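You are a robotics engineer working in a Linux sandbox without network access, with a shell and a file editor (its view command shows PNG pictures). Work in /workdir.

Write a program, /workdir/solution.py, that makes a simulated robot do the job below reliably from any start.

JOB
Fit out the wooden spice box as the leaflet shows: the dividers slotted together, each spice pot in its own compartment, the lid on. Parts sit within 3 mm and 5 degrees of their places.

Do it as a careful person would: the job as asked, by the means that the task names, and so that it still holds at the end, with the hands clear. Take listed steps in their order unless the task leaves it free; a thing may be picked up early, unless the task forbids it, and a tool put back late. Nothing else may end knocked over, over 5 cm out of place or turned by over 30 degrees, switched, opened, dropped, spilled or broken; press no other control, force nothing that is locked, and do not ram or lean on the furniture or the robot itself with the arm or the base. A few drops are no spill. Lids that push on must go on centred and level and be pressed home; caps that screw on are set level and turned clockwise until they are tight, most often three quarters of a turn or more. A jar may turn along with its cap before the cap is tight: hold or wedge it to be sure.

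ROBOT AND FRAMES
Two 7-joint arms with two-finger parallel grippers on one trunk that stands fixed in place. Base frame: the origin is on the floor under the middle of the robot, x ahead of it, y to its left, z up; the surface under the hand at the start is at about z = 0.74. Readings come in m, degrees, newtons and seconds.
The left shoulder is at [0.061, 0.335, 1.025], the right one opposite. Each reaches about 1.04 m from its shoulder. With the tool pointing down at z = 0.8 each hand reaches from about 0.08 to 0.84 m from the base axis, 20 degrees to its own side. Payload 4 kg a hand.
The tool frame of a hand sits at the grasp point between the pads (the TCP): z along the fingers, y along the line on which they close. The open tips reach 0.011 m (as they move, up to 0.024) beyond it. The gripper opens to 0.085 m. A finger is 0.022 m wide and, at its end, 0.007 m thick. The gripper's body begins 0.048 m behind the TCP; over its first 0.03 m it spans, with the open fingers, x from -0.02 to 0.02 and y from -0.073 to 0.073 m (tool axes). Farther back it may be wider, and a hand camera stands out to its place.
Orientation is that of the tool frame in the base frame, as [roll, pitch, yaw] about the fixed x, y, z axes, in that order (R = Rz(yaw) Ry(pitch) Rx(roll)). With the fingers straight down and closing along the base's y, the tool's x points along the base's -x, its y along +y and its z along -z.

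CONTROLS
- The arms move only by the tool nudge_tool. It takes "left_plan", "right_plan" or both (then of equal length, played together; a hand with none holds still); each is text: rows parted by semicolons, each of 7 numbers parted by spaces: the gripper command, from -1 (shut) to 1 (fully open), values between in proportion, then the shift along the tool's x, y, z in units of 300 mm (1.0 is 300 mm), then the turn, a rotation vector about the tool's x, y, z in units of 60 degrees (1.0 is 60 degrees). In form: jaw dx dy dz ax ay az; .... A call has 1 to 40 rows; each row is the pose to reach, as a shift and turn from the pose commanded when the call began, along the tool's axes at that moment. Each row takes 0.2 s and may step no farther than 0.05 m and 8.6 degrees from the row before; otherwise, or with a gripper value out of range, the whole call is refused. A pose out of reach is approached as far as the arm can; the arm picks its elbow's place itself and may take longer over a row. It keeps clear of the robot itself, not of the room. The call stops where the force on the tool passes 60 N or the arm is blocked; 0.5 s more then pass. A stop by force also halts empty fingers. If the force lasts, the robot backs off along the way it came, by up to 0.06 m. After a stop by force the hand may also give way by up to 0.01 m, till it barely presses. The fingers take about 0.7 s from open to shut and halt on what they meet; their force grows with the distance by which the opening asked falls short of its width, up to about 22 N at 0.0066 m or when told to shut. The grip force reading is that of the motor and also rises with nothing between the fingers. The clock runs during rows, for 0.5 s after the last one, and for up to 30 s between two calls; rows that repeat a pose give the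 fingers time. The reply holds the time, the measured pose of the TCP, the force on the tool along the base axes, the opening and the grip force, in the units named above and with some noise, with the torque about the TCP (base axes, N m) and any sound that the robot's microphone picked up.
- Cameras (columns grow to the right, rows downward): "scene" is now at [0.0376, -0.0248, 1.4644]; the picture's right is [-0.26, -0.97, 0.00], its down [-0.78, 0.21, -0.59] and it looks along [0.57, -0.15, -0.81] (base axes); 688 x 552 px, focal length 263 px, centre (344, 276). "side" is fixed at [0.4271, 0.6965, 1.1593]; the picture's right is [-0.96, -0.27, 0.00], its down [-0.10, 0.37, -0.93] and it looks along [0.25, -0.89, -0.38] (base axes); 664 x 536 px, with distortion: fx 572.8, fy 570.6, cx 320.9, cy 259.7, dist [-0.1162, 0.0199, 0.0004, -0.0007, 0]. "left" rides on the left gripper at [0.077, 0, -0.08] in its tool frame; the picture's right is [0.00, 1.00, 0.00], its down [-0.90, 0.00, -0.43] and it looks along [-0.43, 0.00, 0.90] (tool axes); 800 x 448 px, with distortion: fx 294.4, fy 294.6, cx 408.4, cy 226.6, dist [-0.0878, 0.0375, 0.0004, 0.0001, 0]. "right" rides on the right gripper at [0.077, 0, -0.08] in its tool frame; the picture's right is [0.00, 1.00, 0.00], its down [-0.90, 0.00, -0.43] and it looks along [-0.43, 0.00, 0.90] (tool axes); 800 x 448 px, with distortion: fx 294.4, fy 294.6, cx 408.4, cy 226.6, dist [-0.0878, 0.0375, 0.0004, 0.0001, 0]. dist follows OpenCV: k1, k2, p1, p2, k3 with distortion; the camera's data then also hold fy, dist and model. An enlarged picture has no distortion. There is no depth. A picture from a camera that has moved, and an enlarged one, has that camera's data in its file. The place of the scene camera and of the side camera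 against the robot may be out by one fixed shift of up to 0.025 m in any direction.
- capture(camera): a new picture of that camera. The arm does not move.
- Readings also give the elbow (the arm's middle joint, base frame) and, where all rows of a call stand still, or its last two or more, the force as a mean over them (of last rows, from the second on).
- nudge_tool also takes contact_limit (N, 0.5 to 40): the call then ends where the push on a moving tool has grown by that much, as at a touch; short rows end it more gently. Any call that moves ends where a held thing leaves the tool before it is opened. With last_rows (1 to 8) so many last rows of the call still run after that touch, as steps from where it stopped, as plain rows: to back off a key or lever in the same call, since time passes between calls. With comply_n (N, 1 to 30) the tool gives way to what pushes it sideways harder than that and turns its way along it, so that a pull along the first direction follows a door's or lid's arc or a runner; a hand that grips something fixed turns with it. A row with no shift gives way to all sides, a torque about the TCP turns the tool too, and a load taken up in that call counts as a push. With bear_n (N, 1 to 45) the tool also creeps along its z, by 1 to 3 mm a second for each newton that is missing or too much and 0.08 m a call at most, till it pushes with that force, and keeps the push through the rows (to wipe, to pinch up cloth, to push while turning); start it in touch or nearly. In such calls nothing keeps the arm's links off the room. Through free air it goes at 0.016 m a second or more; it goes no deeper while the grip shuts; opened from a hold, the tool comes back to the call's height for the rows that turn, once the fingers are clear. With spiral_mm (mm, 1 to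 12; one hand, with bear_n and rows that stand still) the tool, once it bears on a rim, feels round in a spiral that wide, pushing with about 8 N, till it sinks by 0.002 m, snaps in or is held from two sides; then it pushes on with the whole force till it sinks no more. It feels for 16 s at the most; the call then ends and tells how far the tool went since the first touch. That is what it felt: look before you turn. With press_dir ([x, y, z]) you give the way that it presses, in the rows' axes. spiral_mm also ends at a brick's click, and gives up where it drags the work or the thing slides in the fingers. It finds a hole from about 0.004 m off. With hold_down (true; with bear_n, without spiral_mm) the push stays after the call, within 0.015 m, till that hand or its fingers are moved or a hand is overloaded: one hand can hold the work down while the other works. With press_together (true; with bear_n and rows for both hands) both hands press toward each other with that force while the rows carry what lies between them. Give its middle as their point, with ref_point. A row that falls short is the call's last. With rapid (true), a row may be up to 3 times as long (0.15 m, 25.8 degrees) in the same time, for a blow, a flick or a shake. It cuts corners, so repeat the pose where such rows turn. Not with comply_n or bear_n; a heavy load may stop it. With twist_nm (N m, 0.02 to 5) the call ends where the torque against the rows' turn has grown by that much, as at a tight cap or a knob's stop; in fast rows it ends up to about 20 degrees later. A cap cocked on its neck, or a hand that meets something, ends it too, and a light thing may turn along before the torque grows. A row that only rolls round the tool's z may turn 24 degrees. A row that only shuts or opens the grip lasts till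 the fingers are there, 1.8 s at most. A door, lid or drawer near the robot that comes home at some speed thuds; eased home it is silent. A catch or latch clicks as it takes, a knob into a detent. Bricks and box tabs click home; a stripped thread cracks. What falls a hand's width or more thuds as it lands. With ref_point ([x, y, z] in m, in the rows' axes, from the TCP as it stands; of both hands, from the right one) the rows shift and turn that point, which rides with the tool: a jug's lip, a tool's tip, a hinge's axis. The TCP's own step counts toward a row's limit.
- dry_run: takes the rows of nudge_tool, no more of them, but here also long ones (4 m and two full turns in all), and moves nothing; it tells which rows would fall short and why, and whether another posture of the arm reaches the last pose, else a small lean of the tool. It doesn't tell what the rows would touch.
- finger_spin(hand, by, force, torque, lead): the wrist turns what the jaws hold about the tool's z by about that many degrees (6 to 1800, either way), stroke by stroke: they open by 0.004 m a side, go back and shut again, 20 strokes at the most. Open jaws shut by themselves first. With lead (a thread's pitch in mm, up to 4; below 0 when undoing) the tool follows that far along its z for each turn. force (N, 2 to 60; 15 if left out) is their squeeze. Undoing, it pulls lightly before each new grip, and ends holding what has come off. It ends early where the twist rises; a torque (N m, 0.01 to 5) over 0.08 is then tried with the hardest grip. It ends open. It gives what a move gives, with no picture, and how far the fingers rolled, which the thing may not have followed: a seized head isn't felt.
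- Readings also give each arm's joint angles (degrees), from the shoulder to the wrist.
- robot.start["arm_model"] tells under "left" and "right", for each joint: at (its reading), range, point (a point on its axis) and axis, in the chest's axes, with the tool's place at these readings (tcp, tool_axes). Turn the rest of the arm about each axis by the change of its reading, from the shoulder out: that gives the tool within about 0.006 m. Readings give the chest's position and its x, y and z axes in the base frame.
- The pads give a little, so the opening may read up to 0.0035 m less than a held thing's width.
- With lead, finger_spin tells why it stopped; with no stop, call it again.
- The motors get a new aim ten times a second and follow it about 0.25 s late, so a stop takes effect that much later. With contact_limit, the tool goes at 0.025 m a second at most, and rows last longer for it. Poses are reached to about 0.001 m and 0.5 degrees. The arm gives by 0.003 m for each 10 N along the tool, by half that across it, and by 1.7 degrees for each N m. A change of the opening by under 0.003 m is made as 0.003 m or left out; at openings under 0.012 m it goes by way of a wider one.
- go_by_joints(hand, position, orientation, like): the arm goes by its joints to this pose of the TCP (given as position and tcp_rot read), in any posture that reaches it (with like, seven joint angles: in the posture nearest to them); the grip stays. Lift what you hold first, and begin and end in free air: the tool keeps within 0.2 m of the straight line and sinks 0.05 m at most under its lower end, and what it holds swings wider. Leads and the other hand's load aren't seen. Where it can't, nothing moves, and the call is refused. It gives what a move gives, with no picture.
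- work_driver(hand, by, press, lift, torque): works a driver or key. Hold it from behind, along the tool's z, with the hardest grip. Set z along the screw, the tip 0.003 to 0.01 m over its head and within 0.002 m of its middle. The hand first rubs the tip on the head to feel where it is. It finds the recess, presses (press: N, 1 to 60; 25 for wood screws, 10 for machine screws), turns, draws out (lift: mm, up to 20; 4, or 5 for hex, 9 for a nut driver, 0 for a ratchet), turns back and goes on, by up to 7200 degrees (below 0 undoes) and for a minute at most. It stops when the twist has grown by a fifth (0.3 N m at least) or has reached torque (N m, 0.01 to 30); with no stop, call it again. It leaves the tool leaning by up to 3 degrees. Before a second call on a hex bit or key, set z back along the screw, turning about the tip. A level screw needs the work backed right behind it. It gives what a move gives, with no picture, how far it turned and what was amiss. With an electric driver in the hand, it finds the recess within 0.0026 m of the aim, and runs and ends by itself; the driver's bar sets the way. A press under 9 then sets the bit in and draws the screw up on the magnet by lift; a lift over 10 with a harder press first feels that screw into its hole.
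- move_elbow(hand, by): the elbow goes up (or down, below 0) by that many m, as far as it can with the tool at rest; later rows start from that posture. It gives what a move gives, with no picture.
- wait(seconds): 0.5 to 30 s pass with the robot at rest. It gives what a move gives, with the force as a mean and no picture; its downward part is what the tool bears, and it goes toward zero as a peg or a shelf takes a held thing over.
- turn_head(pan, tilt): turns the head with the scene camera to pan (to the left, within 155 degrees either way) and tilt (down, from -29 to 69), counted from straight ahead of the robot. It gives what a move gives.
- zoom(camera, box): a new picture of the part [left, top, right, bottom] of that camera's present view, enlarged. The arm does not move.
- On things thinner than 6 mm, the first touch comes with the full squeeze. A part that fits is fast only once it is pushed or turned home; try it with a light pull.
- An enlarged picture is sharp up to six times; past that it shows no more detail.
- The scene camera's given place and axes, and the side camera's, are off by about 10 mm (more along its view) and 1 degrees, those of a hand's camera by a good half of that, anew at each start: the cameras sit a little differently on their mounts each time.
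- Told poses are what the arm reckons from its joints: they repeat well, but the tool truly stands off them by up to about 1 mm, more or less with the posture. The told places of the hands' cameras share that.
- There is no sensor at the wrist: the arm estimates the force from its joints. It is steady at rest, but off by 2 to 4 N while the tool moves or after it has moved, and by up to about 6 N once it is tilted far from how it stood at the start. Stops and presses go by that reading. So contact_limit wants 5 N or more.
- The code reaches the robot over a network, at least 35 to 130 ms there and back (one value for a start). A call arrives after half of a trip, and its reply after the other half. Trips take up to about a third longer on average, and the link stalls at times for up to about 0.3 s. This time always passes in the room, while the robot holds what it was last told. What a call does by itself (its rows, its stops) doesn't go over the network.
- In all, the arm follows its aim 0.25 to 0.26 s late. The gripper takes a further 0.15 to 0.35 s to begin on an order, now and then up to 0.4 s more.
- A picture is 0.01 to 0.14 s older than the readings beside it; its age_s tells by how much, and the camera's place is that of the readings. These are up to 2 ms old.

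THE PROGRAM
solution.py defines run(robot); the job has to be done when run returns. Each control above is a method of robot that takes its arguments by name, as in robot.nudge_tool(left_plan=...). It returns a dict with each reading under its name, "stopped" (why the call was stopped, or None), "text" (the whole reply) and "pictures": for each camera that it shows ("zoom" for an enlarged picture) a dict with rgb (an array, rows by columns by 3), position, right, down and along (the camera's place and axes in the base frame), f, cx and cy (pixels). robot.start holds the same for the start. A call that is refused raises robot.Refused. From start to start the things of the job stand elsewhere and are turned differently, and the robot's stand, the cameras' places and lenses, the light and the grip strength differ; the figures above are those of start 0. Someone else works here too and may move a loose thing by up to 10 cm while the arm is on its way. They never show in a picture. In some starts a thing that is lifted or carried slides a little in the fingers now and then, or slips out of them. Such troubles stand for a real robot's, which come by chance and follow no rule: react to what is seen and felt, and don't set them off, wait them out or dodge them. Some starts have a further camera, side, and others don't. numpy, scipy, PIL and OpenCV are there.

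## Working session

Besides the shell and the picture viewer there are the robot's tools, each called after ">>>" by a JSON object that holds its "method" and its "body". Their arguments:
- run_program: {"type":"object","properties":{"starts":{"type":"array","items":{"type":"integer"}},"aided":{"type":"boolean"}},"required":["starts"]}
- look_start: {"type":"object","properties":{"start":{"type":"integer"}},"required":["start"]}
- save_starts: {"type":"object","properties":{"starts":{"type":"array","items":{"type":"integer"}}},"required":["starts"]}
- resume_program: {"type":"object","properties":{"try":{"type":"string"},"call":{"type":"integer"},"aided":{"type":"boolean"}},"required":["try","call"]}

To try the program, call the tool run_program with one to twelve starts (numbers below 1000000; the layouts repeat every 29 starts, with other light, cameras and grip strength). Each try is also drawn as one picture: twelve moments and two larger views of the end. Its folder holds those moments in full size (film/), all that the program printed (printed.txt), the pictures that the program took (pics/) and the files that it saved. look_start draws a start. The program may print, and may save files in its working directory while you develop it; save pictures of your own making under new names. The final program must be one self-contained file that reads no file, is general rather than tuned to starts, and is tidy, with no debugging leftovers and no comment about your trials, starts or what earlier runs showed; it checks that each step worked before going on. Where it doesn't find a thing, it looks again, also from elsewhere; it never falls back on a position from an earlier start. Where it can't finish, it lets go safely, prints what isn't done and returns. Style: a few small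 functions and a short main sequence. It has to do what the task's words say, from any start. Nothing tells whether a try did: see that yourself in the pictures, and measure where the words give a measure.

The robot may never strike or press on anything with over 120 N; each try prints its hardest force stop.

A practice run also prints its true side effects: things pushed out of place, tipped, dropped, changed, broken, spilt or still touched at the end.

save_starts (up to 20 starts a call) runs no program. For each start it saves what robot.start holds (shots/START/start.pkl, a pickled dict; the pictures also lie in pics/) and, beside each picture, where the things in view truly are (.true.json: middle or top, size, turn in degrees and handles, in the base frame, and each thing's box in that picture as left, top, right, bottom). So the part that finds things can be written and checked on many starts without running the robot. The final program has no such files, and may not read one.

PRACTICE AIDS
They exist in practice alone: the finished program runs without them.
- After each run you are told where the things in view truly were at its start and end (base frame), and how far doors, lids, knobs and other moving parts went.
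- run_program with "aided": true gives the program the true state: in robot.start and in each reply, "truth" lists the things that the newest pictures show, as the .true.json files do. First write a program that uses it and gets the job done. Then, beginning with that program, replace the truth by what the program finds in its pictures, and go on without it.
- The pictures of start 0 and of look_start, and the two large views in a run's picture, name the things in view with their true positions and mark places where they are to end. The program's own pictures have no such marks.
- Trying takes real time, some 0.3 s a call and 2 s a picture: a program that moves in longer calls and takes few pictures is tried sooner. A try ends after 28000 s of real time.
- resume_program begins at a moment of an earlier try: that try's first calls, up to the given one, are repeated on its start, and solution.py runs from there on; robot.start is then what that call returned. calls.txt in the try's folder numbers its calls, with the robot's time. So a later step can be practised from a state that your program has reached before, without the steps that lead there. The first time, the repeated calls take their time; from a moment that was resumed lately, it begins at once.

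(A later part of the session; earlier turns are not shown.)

>>> {"method": "run_program", "body": {"starts": [12,13,14,15,16,17,18,19,20,21,22,23], "aided": true}}

```text
start 12: the program ran to its end; ended at 772 s after 514 calls; force stops 0; side effects: none; picture: runs/022_start12/film.png
truly, at the start (base frame, m): spice box middle [0.519, -0.028, 0.774], turned 89.0 degrees; slotted divider middle [0.458, 0.251, 0.77], turned -113.0 degrees; slotted divider middle [0.489, 0.237, 0.77], turned -113.0 degrees; slotted divider middle [0.52, 0.224, 0.77], turned -113.0 degrees; slotted divider middle [0.552, 0.21, 0.77], turned -113.0 degrees; turmeric pot middle [0.778, -0.414, 0.765], turned 174.0 degrees; chilli pot middle [0.697, -0.374, 0.765], turned -179.0 degrees; coriander pot middle [0.565, -0.478, 0.765], turned 99.0 degrees; cardamom pot middle [0.583, -0.385, 0.765], turned -55.0 degrees; salt pot middle [0.743, -0.264, 0.765], turned 118.0 degrees; mustard pot middle [0.612, -0.236, 0.765], turned 0.0 degrees; cumin pot middle [0.458, -0.37, 0.765], turned -45.0 degrees; rock salt pot middle [0.772, -0.014, 0.765], turned -13.0 degrees; mace pot middle [0.474, -0.275, 0.765], turned -118.0 degrees; glazed lid middle [0.881, 0.261, 0.758], turned 20.0 degrees; divider rest middle [0.505, 0.23, 0.752], turned -113.0 degrees
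truly, at the end (base frame, m): spice box middle [0.519, -0.028, 0.774], turned 89.0 degrees; slotted divider middle [0.52, 0.005, 0.768], turned -1.0 degrees; slotted divider middle [0.486, -0.027, 0.768], turned -91.0 degrees; slotted divider middle [0.519, -0.06, 0.768], turned -1.0 degrees; slotted divider middle [0.553, -0.028, 0.768], turned -91.0 degrees; turmeric pot middle [0.586, 0.036, 0.774], turned -157.0 degrees; chilli pot middle [0.586, -0.029, 0.774], turned -155.0 degrees; coriander pot middle [0.586, -0.095, 0.774], turned 133.0 degrees; cardamom pot middle [0.521, 0.04, 0.774], turned -33.0 degrees; salt pot middle [0.519, -0.028, 0.774], turned 138.0 degrees; mustard pot middle [0.52, -0.094, 0.774], turned -74.0 degrees; cumin pot middle [0.455, 0.038, 0.774], turned 15.0 degrees; rock salt pot middle [0.455, -0.028, 0.774], turned -3.0 degrees; mace pot middle [0.453, -0.095, 0.774], turned -84.0 degrees; glazed lid middle [0.52, -0.029, 0.82], turned 0.0 degrees; divider rest middle [0.506, 0.23, 0.752], turned -114.0 degrees
246 cardamom: injected drop
304 mustard: injected drop
306 mustard: it is not where it should be
320 mustard: it is not where it should be
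513 The spice box is fitted out.
calls 514 robot s 771.7 real s 766

start 13: the program ran to its end; ended at 756 s after 536 calls; force stops 0; side effects: none; picture: runs/022_start13/film.png
truly, at the start (base frame, m): spice box middle [0.608, -0.033, 0.774], turned -91.0 degrees; slotted divider middle [0.43, 0.259, 0.77], turned -113.0 degrees; slotted divider middle [0.461, 0.246, 0.77], turned -113.0 degrees; slotted divider middle [0.493, 0.233, 0.77], turned -113.0 degrees; slotted divider middle [0.524, 0.22, 0.77], turned -113.0 degrees; turmeric pot middle [0.654, -0.333, 0.765], turned -85.0 degrees; chilli pot middle [0.675, -0.205, 0.765], turned 45.0 degrees; coriander pot middle [0.358, -0.135, 0.765], turned -132.0 degrees; cardamom pot middle [0.757, -0.43, 0.765], turned -166.0 degrees; salt pot middle [0.463, -0.476, 0.765], turned -40.0 degrees; mustard pot middle [0.497, -0.222, 0.765], turned 158.0 degrees; cumin pot middle [0.331, -0.281, 0.765], turned 141.0 degrees; rock salt pot middle [0.42, 0.0, 0.765], turned -102.0 degrees; mace pot middle [0.546, -0.337, 0.765], turned 23.0 degrees; glazed lid middle [0.768, 0.242, 0.758], turned -67.0 degrees; divider rest middle [0.477, 0.24, 0.752], turned -113.0 degrees
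truly, at the end (base frame, m): spice box middle [0.608, -0.033, 0.774], turned -91.0 degrees; slotted divider middle [0.609, -0.001, 0.768], turned -1.0 degrees; slotted divider middle [0.575, -0.032, 0.768], turned -91.0 degrees; slotted divider middle [0.608, -0.066, 0.768], turned -1.0 degrees; slotted divider middle [0.641, -0.034, 0.768], turned -91.0 degrees; turmeric pot middle [0.676, 0.034, 0.774], turned -64.0 degrees; chilli pot middle [0.674, -0.034, 0.774], turned 53.0 degrees; coriander pot middle [0.674, -0.099, 0.774], turned -113.0 degrees; cardamom pot middle [0.609, 0.033, 0.774], turned -132.0 degrees; salt pot middle [0.608, -0.034, 0.774], turned 13.0 degrees; mustard pot middle [0.607, -0.099, 0.774], turned 163.0 degrees; cumin pot middle [0.545, 0.035, 0.774], turned -150.0 degrees; rock salt pot middle [0.543, -0.031, 0.774], turned 125.0 degrees; mace pot middle [0.542, -0.098, 0.774], turned 47.0 degrees; glazed lid middle [0.609, -0.034, 0.82], turned -91.0 degrees; green mould lid middle [0.5, 0.44, 0.75], turned -90.0 degrees
183 turmeric: it has moved
355 rock salt: injected drop
359 rock salt: it is not where it should be
373 rock salt: it is not to be seen
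456 mace: injected drop
458 mace: it is not where it should be
535 The spice box is fitted out.
calls 536 robot s 755.6 real s 772

start 14: the program ran to its end; ended at 1407 s after 986 calls; force stops 0; side effects: none; picture: runs/022_start14/film.png
truly, at the start (base frame, m): spice box middle [0.662, 0.044, 0.774], turned -90.0 degrees; slotted divider middle [0.46, 0.267, 0.77], turned -57.0 degrees; slotted divider middle [0.489, 0.286, 0.77], turned -57.0 degrees; slotted divider middle [0.517, 0.304, 0.77], turned -57.0 degrees; slotted divider middle [0.545, 0.323, 0.77], turned -57.0 degrees; turmeric pot middle [0.775, -0.405, 0.765], turned 149.0 degrees; chilli pot middle [0.707, -0.257, 0.765], turned -95.0 degrees; coriander pot middle [0.4, 0.011, 0.765], turned 7.0 degrees; cardamom pot middle [0.592, -0.277, 0.765], turned -32.0 degrees; salt pot middle [0.63, -0.376, 0.765], turned -170.0 degrees; mustard pot middle [0.426, -0.166, 0.765], turned 30.0 degrees; cumin pot middle [0.439, -0.26, 0.765], turned -101.0 degrees; rock salt pot middle [0.752, -0.137, 0.765], turned -177.0 degrees; mace pot middle [0.541, -0.369, 0.765], turned -127.0 degrees; glazed lid middle [0.807, 0.339, 0.758], turned -88.0 degrees; divider rest middle [0.503, 0.295, 0.752], turned -57.0 degrees
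truly, at the end (base frame, m): spice box middle [0.662, 0.044, 0.774], turned -90.0 degrees; slotted divider middle [0.662, 0.012, 0.768], turned 0.0 degrees; slotted divider middle [0.695, 0.045, 0.768], turned -90.0 degrees; slotted divider middle [0.661, 0.077, 0.768], turned 0.0 degrees; slotted divider middle [0.629, 0.045, 0.768], turned -90.0 degrees; turmeric pot middle [0.728, 0.111, 0.774], turned 179.0 degrees; chilli pot middle [0.728, 0.045, 0.774], turned -80.0 degrees; coriander pot middle [0.729, -0.021, 0.774], turned -8.0 degrees; cardamom pot middle [0.662, 0.111, 0.774], turned -24.0 degrees; salt pot middle [0.662, 0.044, 0.774], turned -35.0 degrees; mustard pot middle [0.601, -0.018, 0.773], turned -28.0 degrees; cumin pot middle [0.439, -0.26, 0.765], turned -101.0 degrees; rock salt pot middle [0.752, -0.137, 0.765], turned -177.0 degrees; mace pot middle [0.541, -0.369, 0.765], turned -127.0 degrees; glazed lid middle [0.807, 0.339, 0.758], turned -88.0 degrees; divider rest middle [0.501, 0.294, 0.752], turned -56.0 degrees
159 divider with its slots down: it slid in the fingers
189 divider with its slots down: it slid in the fingers
224 divider with its slots down: it slid in the fingers
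256 divider with its slots down: it slid in the fingers
293 divider with its slots down: it slid in the fingers
319 divider with its slots down: it slid in the fingers
355 divider with its slots down: it slid in the fingers
387 divider with its slots down: it slid in the fingers
419 divider with its slots down: it slid in the fingers
448 divider with its slots down: it slid in the fingers
566 cardamom: it has moved
611 salt: injected drop
613 salt: it is not where it should be
625 salt: it is not to be seen
694 salt: the right arm stopped: stopped in row 5 (right hand): the held thing left the tool; the commanded pose is now the measured one
728 mustard: injected drop
730 mustard: it is not where it should be
742 mustard: it is not to be seen
770 mustard: the fingers can't get at it
782 mustard: it is not to be seen
811 mustard: the fingers can't get at it
823 mustard: it is not to be seen
856 mustard: the fingers can't get at it
870 mustard: it is not to be seen
899 mustard: the fingers can't get at it
911 mustard: it is not to be seen
939 mustard: the fingers can't get at it
951 mustard: it is not to be seen
985 mustard: the fingers can't get at it
985 Not finished: the mustard is not in its place. Still to go in: mustard, cumin, rock salt, mace, lid.
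calls 986 robot s 1407.3 real s 1471

start 15: the program ran to its end; ended at 1035 s after 737 calls; force stops 0; side effects: none; picture: runs/022_start15/film.png
truly, at the start (base frame, m): spice box middle [0.67, 0.023, 0.774], turned -96.0 degrees; slotted divider middle [0.478, 0.283, 0.77], turned -67.0 degrees; slotted divider middle [0.509, 0.296, 0.77], turned -67.0 degrees; slotted divider middle [0.541, 0.309, 0.77], turned -67.0 degrees; slotted divider middle [0.572, 0.322, 0.77], turned -67.0 degrees; turmeric pot middle [0.765, -0.154, 0.765], turned -122.0 degrees; chilli pot middle [0.648, -0.388, 0.765], turned 99.0 degrees; coriander pot middle [0.467, -0.138, 0.765], turned 46.0 degrees; cardamom pot middle [0.62, -0.161, 0.765], turned 149.0 degrees; salt pot middle [0.601, -0.259, 0.765], turned 40.0 degrees; mustard pot middle [0.503, -0.414, 0.765], turned 159.0 degrees; cumin pot middle [0.477, 0.033, 0.765], turned -28.0 degrees; rock salt pot middle [0.754, -0.37, 0.765], turned -142.0 degrees; mace pot middle [0.368, -0.176, 0.765], turned -92.0 degrees; glazed lid middle [0.883, 0.317, 0.758], turned 180.0 degrees; divider rest middle [0.525, 0.302, 0.752], turned -67.0 degrees
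truly, at the end (base frame, m): spice box middle [0.671, 0.023, 0.774], turned -96.0 degrees; slotted divider middle [0.667, -0.01, 0.768], turned -6.0 degrees; slotted divider middle [0.703, 0.02, 0.768], turned -96.0 degrees; slotted divider middle [0.674, 0.056, 0.768], turned -6.0 degrees; slotted divider middle [0.638, 0.027, 0.768], turned -96.0 degrees; turmeric pot middle [0.744, 0.082, 0.774], turned 120.0 degrees; chilli pot middle [0.736, 0.016, 0.774], turned 120.0 degrees; coriander pot middle [0.73, -0.049, 0.774], turned 110.0 degrees; cardamom pot middle [0.678, 0.088, 0.774], turned 157.0 degrees; salt pot middle [0.671, 0.023, 0.774], turned 54.0 degrees; mustard pot middle [0.664, -0.042, 0.774], turned -162.0 degrees; cumin pot middle [0.613, 0.095, 0.774], turned -31.0 degrees; rock salt pot middle [0.605, 0.03, 0.774], turned -113.0 degrees; mace pot middle [0.599, -0.035, 0.774], turned -58.0 degrees; glazed lid middle [0.67, 0.023, 0.82], turned 174.0 degrees; divider rest middle [0.526, 0.303, 0.752], turned -68.0 degrees
123 divider with its slots down: it slid in the fingers
147 divider with its slots down: it slid in the fingers
173 divider with its slots down: it slid in the fingers
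203 divider with its slots down: it slid in the fingers
295 turmeric: injected drop
297 turmeric: it is not where it should be
311 turmeric: it is not where it should be
410 coriander: injected drop
412 coriander: it is not where it should be
424 coriander: it is not to be seen
564 cumin: the grip missed
566 cumin: it is not where it should be
736 The spice box is fitted out.
calls 737 robot s 1034.8 real s 1043

start 16: the program ran to its end; ended at 952 s after 635 calls; force stops 0; side effects: none; picture: runs/022_start16/film.png
truly, at the start (base frame, m): spice box middle [0.59, -0.03, 0.774], turned -90.0 degrees; slotted divider middle [0.406, 0.227, 0.77], turned -103.0 degrees; slotted divider middle [0.439, 0.22, 0.77], turned -103.0 degrees; slotted divider middle [0.472, 0.212, 0.77], turned -103.0 degrees; slotted divider middle [0.505, 0.205, 0.77], turned -103.0 degrees; turmeric pot middle [0.801, -0.391, 0.765], turned -18.0 degrees; chilli pot middle [0.31, -0.214, 0.765], turned 66.0 degrees; coriander pot middle [0.396, -0.283, 0.765], turned -100.0 degrees; cardamom pot middle [0.471, -0.47, 0.765], turned 97.0 degrees; salt pot middle [0.583, -0.283, 0.765], turned 123.0 degrees; mustard pot middle [0.502, -0.19, 0.765], turned -25.0 degrees; cumin pot middle [0.671, -0.475, 0.765], turned -3.0 degrees; rock salt pot middle [0.706, -0.188, 0.765], turned 7.0 degrees; mace pot middle [0.411, -0.02, 0.765], turned -58.0 degrees; glazed lid middle [0.771, 0.26, 0.758], turned -94.0 degrees; divider rest middle [0.455, 0.216, 0.752], turned -103.0 degrees
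truly, at the end (base frame, m): spice box middle [0.59, -0.031, 0.774], turned -90.0 degrees; slotted divider middle [0.59, 0.003, 0.768], turned 0.0 degrees; slotted divider middle [0.557, -0.031, 0.768], turned -90.0 degrees; slotted divider middle [0.59, -0.064, 0.768], turned 0.0 degrees; slotted divider middle [0.623, -0.03, 0.768], turned -90.0 degrees; turmeric pot middle [0.656, 0.036, 0.774], turned 7.0 degrees; chilli pot middle [0.656, -0.031, 0.774], turned -107.0 degrees; coriander pot middle [0.655, -0.096, 0.774], turned -55.0 degrees; cardamom pot middle [0.59, 0.035, 0.774], turned 143.0 degrees; salt pot middle [0.591, -0.03, 0.774], turned 138.0 degrees; mustard pot middle [0.59, -0.096, 0.774], turned -19.0 degrees; cumin pot middle [0.524, 0.034, 0.774], turned 45.0 degrees; rock salt pot middle [0.524, -0.031, 0.774], turned 18.0 degrees; mace pot middle [0.524, -0.096, 0.774], turned -68.0 degrees; glazed lid middle [0.59, -0.031, 0.82], turned -90.0 degrees; green mould lid middle [0.5, 0.44, 0.75], turned -90.0 degrees
214 chilli: injected drop
218 chilli: it is not where it should be
232 chilli: it is not to be seen
262 chilli: the fingers can't get at it
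274 chilli: it is not to be seen
322 chilli: it is not to be seen
383 chilli: the right arm stopped: stopped in row 5 (right hand): the held thing left the tool; the commanded pose is now the measured one
438 cardamom: injected drop
440 cardamom: it is not where it should be
464 cardamom: the right arm stopped: stopped in row 4 (right hand): the held thing left the tool; the commanded pose is now the measured one
634 The spice box is fitted out.
calls 635 robot s 951.5 real s 946

start 17: the program ran to its end; ended at 630 s after 433 calls; force stops 1, the hardest at 60 N; side effects: pressed on wall front with the arm or base; picture: runs/022_start17/film.png
truly, at the start (base frame, m): spice box middle [0.635, -0.021, 0.774], turned -83.0 degrees; slotted divider middle [0.439, 0.305, 0.77], turned -126.0 degrees; slotted divider middle [0.466, 0.285, 0.77], turned -126.0 degrees; slotted divider middle [0.493, 0.264, 0.77], turned -126.0 degrees; slotted divider middle [0.521, 0.244, 0.77], turned -126.0 degrees; turmeric pot middle [0.628, -0.351, 0.765], turned 122.0 degrees; chilli pot middle [0.713, -0.418, 0.765], turned 177.0 degrees; coriander pot middle [0.528, -0.214, 0.765], turned 73.0 degrees; cardamom pot middle [0.729, -0.273, 0.765], turned -57.0 degrees; salt pot middle [0.51, -0.393, 0.765], turned 62.0 degrees; mustard pot middle [0.801, 0.049, 0.765], turned -92.0 degrees; cumin pot middle [0.4, -0.027, 0.765], turned 11.0 degrees; rock salt pot middle [0.611, -0.212, 0.765], turned 179.0 degrees; mace pot middle [0.371, -0.209, 0.765], turned 98.0 degrees; glazed lid middle [0.838, 0.298, 0.758], turned -104.0 degrees; divider rest middle [0.48, 0.274, 0.752], turned -126.0 degrees
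truly, at the end (base frame, m): spice box middle [0.635, -0.021, 0.774], turned -83.0 degrees; slotted divider middle [0.631, 0.012, 0.768], turned 7.0 degrees; slotted divider middle [0.602, -0.024, 0.768], turned -83.0 degrees; slotted divider middle [0.639, -0.054, 0.768], turned 6.0 degrees; slotted divider middle [0.668, -0.017, 0.768], turned -83.0 degrees; turmeric pot middle [0.694, 0.054, 0.774], turned 143.0 degrees; chilli pot middle [0.638, -0.444, 0.766], turned -91.0 degrees; coriander pot middle [0.528, -0.214, 0.765], turned 73.0 degrees; cardamom pot middle [0.728, -0.27, 0.765], turned -60.0 degrees; salt pot middle [0.51, -0.393, 0.765], turned 62.0 degrees; mustard pot middle [0.801, 0.049, 0.765], turned -92.0 degrees; cumin pot middle [0.4, -0.027, 0.765], turned 11.0 degrees; rock salt pot middle [0.611, -0.212, 0.765], turned 179.0 degrees; mace pot middle [0.371, -0.209, 0.765], turned 98.0 degrees; glazed lid middle [0.838, 0.298, 0.758], turned -104.0 degrees; divider rest middle [0.479, 0.275, 0.752], turned -126.0 degrees
206 chilli: injected drop
208 chilli: it is not where it should be
220 chilli: it is not to be seen
250 chilli: the right arm stopped: stopped in row 1 (right hand): the arm was blocked (upper arm on something outside); the commanded pose is now the measured one
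263 chilli: it is not to be seen
286 chilli: the right arm stopped: stopped in row 5 (right hand): the arm was blocked (upper arm on something outside); the commanded pose is now the measured one
298 chilli: it is not to be seen
322 chilli: the right arm stopped: stopped in row 3 (right hand): the force on the tool passed its limit at 60 N (the readings are from after the stop); the commanded pose is now the measured one
335 chilli: it is not to be seen
359 chilli: the right arm stopped: stopped in row 3 (right hand): the arm was blocked (hand on something outside); the commanded pose is now the measured one
372 chilli: it is not to be seen
396 chilli: the right arm stopped: stopped in row 3 (right hand): the arm was blocked (hand on something outside); the commanded pose is now the measured one
409 chilli: it is not to be seen
432 chilli: the right arm stopped: stopped in row 5 (right hand): the arm was blocked (upper arm on something outside); the commanded pose is now the measured one
432 Not finished: the chilli is not in its place. Still to go in: chilli, coriander, cardamom, salt, mustard, cumin, rock salt, mace, lid.
calls 433 robot s 630.3 real s 713

start 18: the program ran to its end; ended at 820 s after 550 calls; force stops 0; side effects: none; picture: runs/022_start18/film.png
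truly, at the start (base frame, m): spice box middle [0.532, -0.068, 0.774], turned -96.0 degrees; slotted divider middle [0.448, 0.192, 0.77], turned -89.0 degrees; slotted divider middle [0.482, 0.192, 0.77], turned -89.0 degrees; slotted divider middle [0.516, 0.193, 0.77], turned -89.0 degrees; slotted divider middle [0.55, 0.193, 0.77], turned -89.0 degrees; turmeric pot middle [0.629, -0.405, 0.765], turned -164.0 degrees; chilli pot middle [0.751, -0.351, 0.765], turned 89.0 degrees; coriander pot middle [0.702, -0.266, 0.765], turned 45.0 degrees; cardamom pot middle [0.652, -0.502, 0.765], turned -136.0 degrees; salt pot middle [0.57, -0.263, 0.765], turned -153.0 degrees; mustard pot middle [0.706, -0.169, 0.765], turned -161.0 degrees; cumin pot middle [0.429, -0.246, 0.765], turned -140.0 degrees; rock salt pot middle [0.715, -0.01, 0.765], turned -122.0 degrees; mace pot middle [0.432, -0.388, 0.765], turned 74.0 degrees; glazed lid middle [0.783, 0.204, 0.758], turned -105.0 degrees; divider rest middle [0.499, 0.193, 0.752], turned -89.0 degrees
truly, at the end (base frame, m): spice box middle [0.532, -0.068, 0.774], turned -96.0 degrees; slotted divider middle [0.529, -0.1, 0.768], turned -6.0 degrees; slotted divider middle [0.565, -0.071, 0.768], turned -96.0 degrees; slotted divider middle [0.536, -0.035, 0.768], turned -6.0 degrees; slotted divider middle [0.5, -0.064, 0.768], turned -96.0 degrees; turmeric pot middle [0.605, -0.009, 0.774], turned -134.0 degrees; chilli pot middle [0.599, -0.074, 0.774], turned 21.0 degrees; coriander pot middle [0.591, -0.139, 0.774], turned 53.0 degrees; cardamom pot middle [0.539, -0.002, 0.774], turned -87.0 degrees; salt pot middle [0.532, -0.067, 0.774], turned -133.0 degrees; mustard pot middle [0.526, -0.133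, 0.774], turned -151.0 degrees; cumin pot middle [0.472, 0.006, 0.774], turned -97.0 degrees; rock salt pot middle [0.466, -0.06, 0.774], turned -119.0 degrees; mace pot middle [0.461, -0.127, 0.774], turned 132.0 degrees; glazed lid middle [0.533, -0.068, 0.82], turned -96.0 degrees; green mould lid middle [0.5, 0.39, 0.75], turned -90.0 degrees
217 chilli: injected drop
219 chilli: it is not where it should be
231 chilli: it is not to be seen
293 chilli: injected drop
295 chilli: it is not where it should be
549 The spice box is fitted out.
calls 550 robot s 819.7 real s 818

start 19: the program ran to its end; ended at 782 s after 548 calls; force stops 0; side effects: none; picture: runs/022_start19/film.png
truly, at the start (base frame, m): spice box middle [0.538, -0.07, 0.774], turned 81.0 degrees; slotted divider middle [0.524, 0.175, 0.77], turned -81.0 degrees; slotted divider middle [0.557, 0.18, 0.77], turned -81.0 degrees; slotted divider middle [0.591, 0.185, 0.77], turned -81.0 degrees; slotted divider middle [0.624, 0.19, 0.77], turned -81.0 degrees; turmeric pot middle [0.37, -0.211, 0.765], turned -175.0 degrees; chilli pot middle [0.702, -0.406, 0.765], turned -81.0 degrees; coriander pot middle [0.699, -0.493, 0.765], turned 155.0 degrees; cardamom pot middle [0.429, -0.441, 0.765], turned -157.0 degrees; salt pot middle [0.6, -0.444, 0.765], turned -100.0 degrees; mustard pot middle [0.762, -0.229, 0.765], turned 180.0 degrees; cumin pot middle [0.552, -0.334, 0.765], turned -84.0 degrees; rock salt pot middle [0.785, -0.001, 0.765], turned -76.0 degrees; mace pot middle [0.556, -0.248, 0.765], turned -64.0 degrees; glazed lid middle [0.813, 0.223, 0.758], turned 76.0 degrees; divider rest middle [0.574, 0.182, 0.752], turned -81.0 degrees
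truly, at the end (base frame, m): spice box middle [0.538, -0.07, 0.774], turned 81.0 degrees; slotted divider middle [0.533, -0.103, 0.768], turned -9.0 degrees; slotted divider middle [0.571, -0.076, 0.768], turned -99.0 degrees; slotted divider middle [0.543, -0.038, 0.768], turned -9.0 degrees; slotted divider middle [0.505, -0.065, 0.768], turned -99.0 degrees; turmeric pot middle [0.614, -0.017, 0.774], turned -138.0 degrees; chilli pot middle [0.604, -0.08, 0.774], turned -56.0 degrees; coriander pot middle [0.593, -0.147, 0.774], turned -175.0 degrees; cardamom pot middle [0.549, -0.005, 0.774], turned -88.0 degrees; salt pot middle [0.538, -0.07, 0.774], turned -102.0 degrees; mustard pot middle [0.528, -0.135, 0.774], turned -167.0 degrees; cumin pot middle [0.484, 0.005, 0.774], turned -64.0 degrees; rock salt pot middle [0.474, -0.06, 0.774], turned -62.0 degrees; mace pot middle [0.463, -0.125, 0.774], turned -53.0 degrees; glazed lid middle [0.538, -0.071, 0.82], turned 81.0 degrees; green mould lid middle [0.55, 0.39, 0.75], turned -90.0 degrees
64 divider with its slots up: it slid in the fingers
264 cardamom: it has moved
309 salt: injected drop
311 salt: it is not where it should be
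323 salt: it is not to be seen
382 salt: injected drop
386 salt: it is not where it should be
547 The spice box is fitted out.
calls 548 robot s 781.5 real s 809

start 20: the program ran to its end; ended at 808 s after 537 calls; force stops 0; side effects: none; picture: runs/022_start20/film.png
truly, at the start (base frame, m): spice box middle [0.589, -0.026, 0.774], turned -90.0 degrees; slotted divider middle [0.355, 0.199, 0.77], turned -85.0 degrees; slotted divider middle [0.389, 0.201, 0.77], turned -85.0 degrees; slotted divider middle [0.423, 0.204, 0.77], turned -85.0 degrees; slotted divider middle [0.457, 0.207, 0.77], turned -85.0 degrees; turmeric pot middle [0.67, -0.308, 0.765], turned -177.0 degrees; chilli pot middle [0.402, -0.261, 0.765], turned 72.0 degrees; coriander pot middle [0.514, -0.177, 0.765], turned -93.0 degrees; cardamom pot middle [0.411, -0.403, 0.765], turned -28.0 degrees; salt pot middle [0.6, -0.388, 0.765], turned 55.0 degrees; mustard pot middle [0.495, -0.261, 0.765], turned 176.0 degrees; cumin pot middle [0.686, -0.223, 0.765], turned -92.0 degrees; rock salt pot middle [0.708, -0.455, 0.765], turned 91.0 degrees; mace pot middle [0.364, 0.037, 0.765], turned 117.0 degrees; glazed lid middle [0.768, 0.252, 0.758], turned 23.0 degrees; divider rest middle [0.406, 0.203, 0.752], turned -85.0 degrees
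truly, at the end (base frame, m): spice box middle [0.589, -0.025, 0.774], turned -90.0 degrees; slotted divider middle [0.589, -0.058, 0.768], turned 0.0 degrees; slotted divider middle [0.622, -0.026, 0.768], turned -90.0 degrees; slotted divider middle [0.589, 0.007, 0.768], turned 0.0 degrees; slotted divider middle [0.556, -0.025, 0.768], turned -90.0 degrees; turmeric pot middle [0.656, 0.041, 0.774], turned -162.0 degrees; chilli pot middle [0.656, -0.026, 0.774], turned -22.0 degrees; coriander pot middle [0.655, -0.091, 0.774], turned -94.0 degrees; cardamom pot middle [0.59, 0.041, 0.774], turned 36.0 degrees; salt pot middle [0.59, -0.025, 0.774], turned 80.0 degrees; mustard pot middle [0.589, -0.091, 0.774], turned -172.0 degrees; cumin pot middle [0.525, 0.04, 0.774], turned -73.0 degrees; rock salt pot middle [0.523, -0.026, 0.774], turned 131.0 degrees; mace pot middle [0.524, -0.092, 0.774], turned 102.0 degrees; glazed lid middle [0.59, -0.026, 0.82], turned 0.0 degrees; green mould lid middle [0.5, 0.44, 0.75], turned -90.0 degrees
125 divider with its slots down: it slid in the fingers
231 chilli: injected drop
233 chilli: it is not where it should be
247 chilli: it is not to be seen
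396 mustard: it has moved
536 The spice box is fitted out.
calls 537 robot s 807.9 real s 801

start 21: the program ran to its end; ended at 1321 s after 886 calls; force stops 0; side effects: none; picture: runs/022_start21/film.png
truly, at the start (base frame, m): spice box middle [0.69, -0.03, 0.774], turned -90.0 degrees; slotted divider middle [0.559, 0.23, 0.77], turned -69.0 degrees; slotted divider middle [0.591, 0.242, 0.77], turned -69.0 degrees; slotted divider middle [0.623, 0.254, 0.77], turned -69.0 degrees; slotted divider middle [0.654, 0.267, 0.77], turned -69.0 degrees; turmeric pot middle [0.7, -0.199, 0.765], turned 88.0 degrees; chilli pot middle [0.647, -0.384, 0.765], turned -98.0 degrees; coriander pot middle [0.502, -0.002, 0.765], turned 72.0 degrees; cardamom pot middle [0.508, -0.248, 0.765], turned -159.0 degrees; salt pot middle [0.785, -0.216, 0.765], turned -2.0 degrees; mustard pot middle [0.67, -0.299, 0.765], turned 37.0 degrees; cumin pot middle [0.498, -0.111, 0.765], turned 175.0 degrees; rock salt pot middle [0.781, -0.303, 0.765], turned -121.0 degrees; mace pot middle [0.737, -0.45, 0.765], turned -52.0 degrees; glazed lid middle [0.905, 0.262, 0.758], turned 69.0 degrees; divider rest middle [0.607, 0.248, 0.752], turned -69.0 degrees
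truly, at the end (base frame, m): spice box middle [0.69, -0.03, 0.774], turned -90.0 degrees; slotted divider middle [0.69, -0.062, 0.768], turned 0.0 degrees; slotted divider middle [0.723, -0.03, 0.768], turned -90.0 degrees; slotted divider middle [0.69, 0.004, 0.768], turned 0.0 degrees; slotted divider middle [0.657, -0.03, 0.768], turned -90.0 degrees; turmeric pot middle [0.756, 0.036, 0.774], turned 98.0 degrees; chilli pot middle [0.757, -0.03, 0.774], turned -78.0 degrees; coriander pot middle [0.757, -0.096, 0.774], turned 62.0 degrees; cardamom pot middle [0.691, 0.038, 0.774], turned -149.0 degrees; salt pot middle [0.691, -0.029, 0.774], turned -100.0 degrees; mustard pot middle [0.691, -0.097, 0.774], turned -25.0 degrees; cumin pot middle [0.624, 0.037, 0.774], turned 179.0 degrees; rock salt pot middle [0.625, -0.029, 0.774], turned -105.0 degrees; mace pot middle [0.624, -0.095, 0.774], turned -22.0 degrees; glazed lid middle [0.69, -0.031, 0.82], turned 90.0 degrees; green mould lid middle [0.6, 0.44, 0.75], turned -90.0 degrees
127 divider with its slots down: it slid in the fingers
151 divider with its slots down: it slid in the fingers
177 divider with its slots down: it slid in the fingers
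237 divider with its slots down: it slid in the fingers
356 cardamom: it has moved
405 salt: injected drop
407 salt: it is not where it should be
419 salt: it is not to be seen
466 salt: it is not to be seen
505 salt: the fingers can't get at it
517 salt: it is not to be seen
543 salt: the right arm stopped: stopped in row 2 (right hand): the arm was blocked (upper arm on something outside); the commanded pose is now the measured one
558 salt: it is not to be seen
615 salt: it is not to be seen
695 mustard: injected drop
697 mustard: it is not where it should be
709 mustard: it is not to be seen
884 The spice box is fitted out.
calls 886 robot s 1321.0 real s 1301

start 22: the program ran to its end; ended at 888 s after 559 calls; force stops 0; side effects: none; picture: runs/022_start22/film.png
truly, at the start (base frame, m): spice box middle [0.678, 0.014, 0.774], turned -86.0 degrees; slotted divider middle [0.496, 0.304, 0.77], turned -107.0 degrees; slotted divider middle [0.529, 0.294, 0.77], turned -107.0 degrees; slotted divider middle [0.561, 0.284, 0.77], turned -107.0 degrees; slotted divider middle [0.594, 0.274, 0.77], turned -107.0 degrees; turmeric pot middle [0.622, -0.325, 0.765], turned 99.0 degrees; chilli pot middle [0.783, -0.262, 0.765], turned -38.0 degrees; coriander pot middle [0.592, -0.161, 0.765], turned -68.0 degrees; cardamom pot middle [0.686, -0.222, 0.765], turned -153.0 degrees; salt pot middle [0.744, -0.433, 0.765], turned 177.0 degrees; mustard pot middle [0.541, -0.297, 0.765], turned -150.0 degrees; cumin pot middle [0.461, -0.1, 0.765], turned -152.0 degrees; rock salt pot middle [0.776, -0.172, 0.765], turned -69.0 degrees; mace pot middle [0.488, 0.037, 0.765], turned -152.0 degrees; glazed lid middle [0.913, 0.31, 0.758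], turned -66.0 degrees; divider rest middle [0.545, 0.289, 0.752], turned -107.0 degrees
truly, at the end (base frame, m): spice box middle [0.684, 0.017, 0.774], turned -88.0 degrees; slotted divider middle [0.683, 0.05, 0.768], turned 2.0 degrees; slotted divider middle [0.651, 0.016, 0.768], turned -88.0 degrees; slotted divider middle [0.685, -0.016, 0.768], turned 2.0 degrees; slotted divider middle [0.717, 0.018, 0.768], turned -88.0 degrees; turmeric pot middle [0.746, 0.084, 0.774], turned 108.0 degrees; chilli pot middle [0.749, 0.019, 0.774], turned -25.0 degrees; coriander pot middle [0.752, -0.046, 0.774], turned -79.0 degrees; cardamom pot middle [0.641, -0.35, 0.766], turned 176.0 degrees; salt pot middle [0.744, -0.433, 0.765], turned 177.0 degrees; mustard pot middle [0.541, -0.297, 0.765], turned -150.0 degrees; cumin pot middle [0.461, -0.1, 0.765], turned -152.0 degrees; rock salt pot middle [0.776, -0.172, 0.765], turned -69.0 degrees; mace pot middle [0.488, 0.037, 0.765], turned -152.0 degrees; glazed lid middle [0.913, 0.31, 0.758], turned -66.0 degrees; divider rest middle [0.545, 0.289, 0.752], turned -107.0 degrees
226 coriander: injected drop
228 coriander: it is not where it should be
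279 cardamom: injected drop
281 cardamom: it is not where it should be
293 cardamom: it is not to be seen
329 cardamom: the right arm stopped: stopped in row 3 (right hand): the held thing left the tool; the commanded pose is now the measured one
330 cardamom: the right arm stopped: stopped in row 3 (right hand): the held thing left the tool; the commanded pose is now the measured one
345 cardamom: it is not to be seen
373 cardamom: the fingers can't get at it
385 cardamom: it is not to be seen
415 cardamom: the fingers can't get at it
427 cardamom: it is not to be seen
477 cardamom: it is not to be seen
513 cardamom: the right arm stopped: stopped in row 14 (right hand): the arm was blocked (upper arm on something outside); the commanded pose is now the measured one
527 cardamom: it is not to be seen
556 cardamom: the right arm stopped: stopped in row 3 (right hand): the arm was blocked (upper arm on something outside); the commanded pose is now the measured one
556 Not finished: the cardamom is not in its place. Still to go in: cardamom, salt, mustard, cumin, rock salt, mace, lid.
calls 559 robot s 888.2 real s 919

start 23: the program ran to its end; ended at 718 s after 525 calls; force stops 0; side effects: none; picture: runs/022_start23/film.png
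truly, at the start (base frame, m): spice box middle [0.565, -0.086, 0.774], turned 4.0 degrees; slotted divider middle [0.561, 0.153, 0.77], turned -60.0 degrees; slotted divider middle [0.59, 0.17, 0.77], turned -60.0 degrees; slotted divider middle [0.62, 0.187, 0.77], turned -60.0 degrees; slotted divider middle [0.649, 0.204, 0.77], turned -60.0 degrees; turmeric pot middle [0.746, -0.469, 0.765], turned 73.0 degrees; chilli pot middle [0.497, -0.469, 0.765], turned -168.0 degrees; coriander pot middle [0.734, -0.164, 0.765], turned -170.0 degrees; cardamom pot middle [0.736, -0.3, 0.765], turned -69.0 degrees; salt pot middle [0.615, -0.335, 0.765], turned 28.0 degrees; mustard pot middle [0.478, -0.301, 0.765], turned -14.0 degrees; cumin pot middle [0.873, -0.469, 0.765], turned 40.0 degrees; rock salt pot middle [0.752, -0.064, 0.765], turned 145.0 degrees; mace pot middle [0.724, -0.378, 0.765], turned 86.0 degrees; glazed lid middle [0.871, 0.21, 0.758], turned -78.0 degrees; divider rest middle [0.605, 0.178, 0.752], turned -60.0 degrees
truly, at the end (base frame, m): spice box middle [0.565, -0.086, 0.774], turned 4.0 degrees; slotted divider middle [0.568, -0.119, 0.768], turned 4.0 degrees; slotted divider middle [0.598, -0.084, 0.768], turned -86.0 degrees; slotted divider middle [0.563, -0.053, 0.768], turned 4.0 degrees; slotted divider middle [0.533, -0.089, 0.768], turned -86.0 degrees; turmeric pot middle [0.627, -0.016, 0.774], turned 107.0 degrees; chilli pot middle [0.632, -0.082, 0.774], turned -124.0 degrees; coriander pot middle [0.634, -0.147, 0.774], turned -161.0 degrees; cardamom pot middle [0.561, -0.019, 0.774], turned -50.0 degrees; salt pot middle [0.567, -0.086, 0.774], turned 47.0 degrees; mustard pot middle [0.57, -0.152, 0.774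], turned 10.0 degrees; cumin pot middle [0.495, -0.025, 0.774], turned 79.0 degrees; rock salt pot middle [0.5, -0.091, 0.774], turned 148.0 degrees; mace pot middle [0.504, -0.157, 0.774], turned 105.0 degrees; glazed lid middle [0.566, -0.087, 0.82], turned -86.0 degrees; green mould lid middle [0.6, 0.39, 0.75], turned -90.0 degrees
166 divider with its slots down: it slid in the fingers
270 coriander: injected drop
274 coriander: it is not where it should be
339 salt: injected drop
341 salt: it is not where it should be
524 The spice box is fitted out.
calls 525 robot s 717.9 real s 735
```

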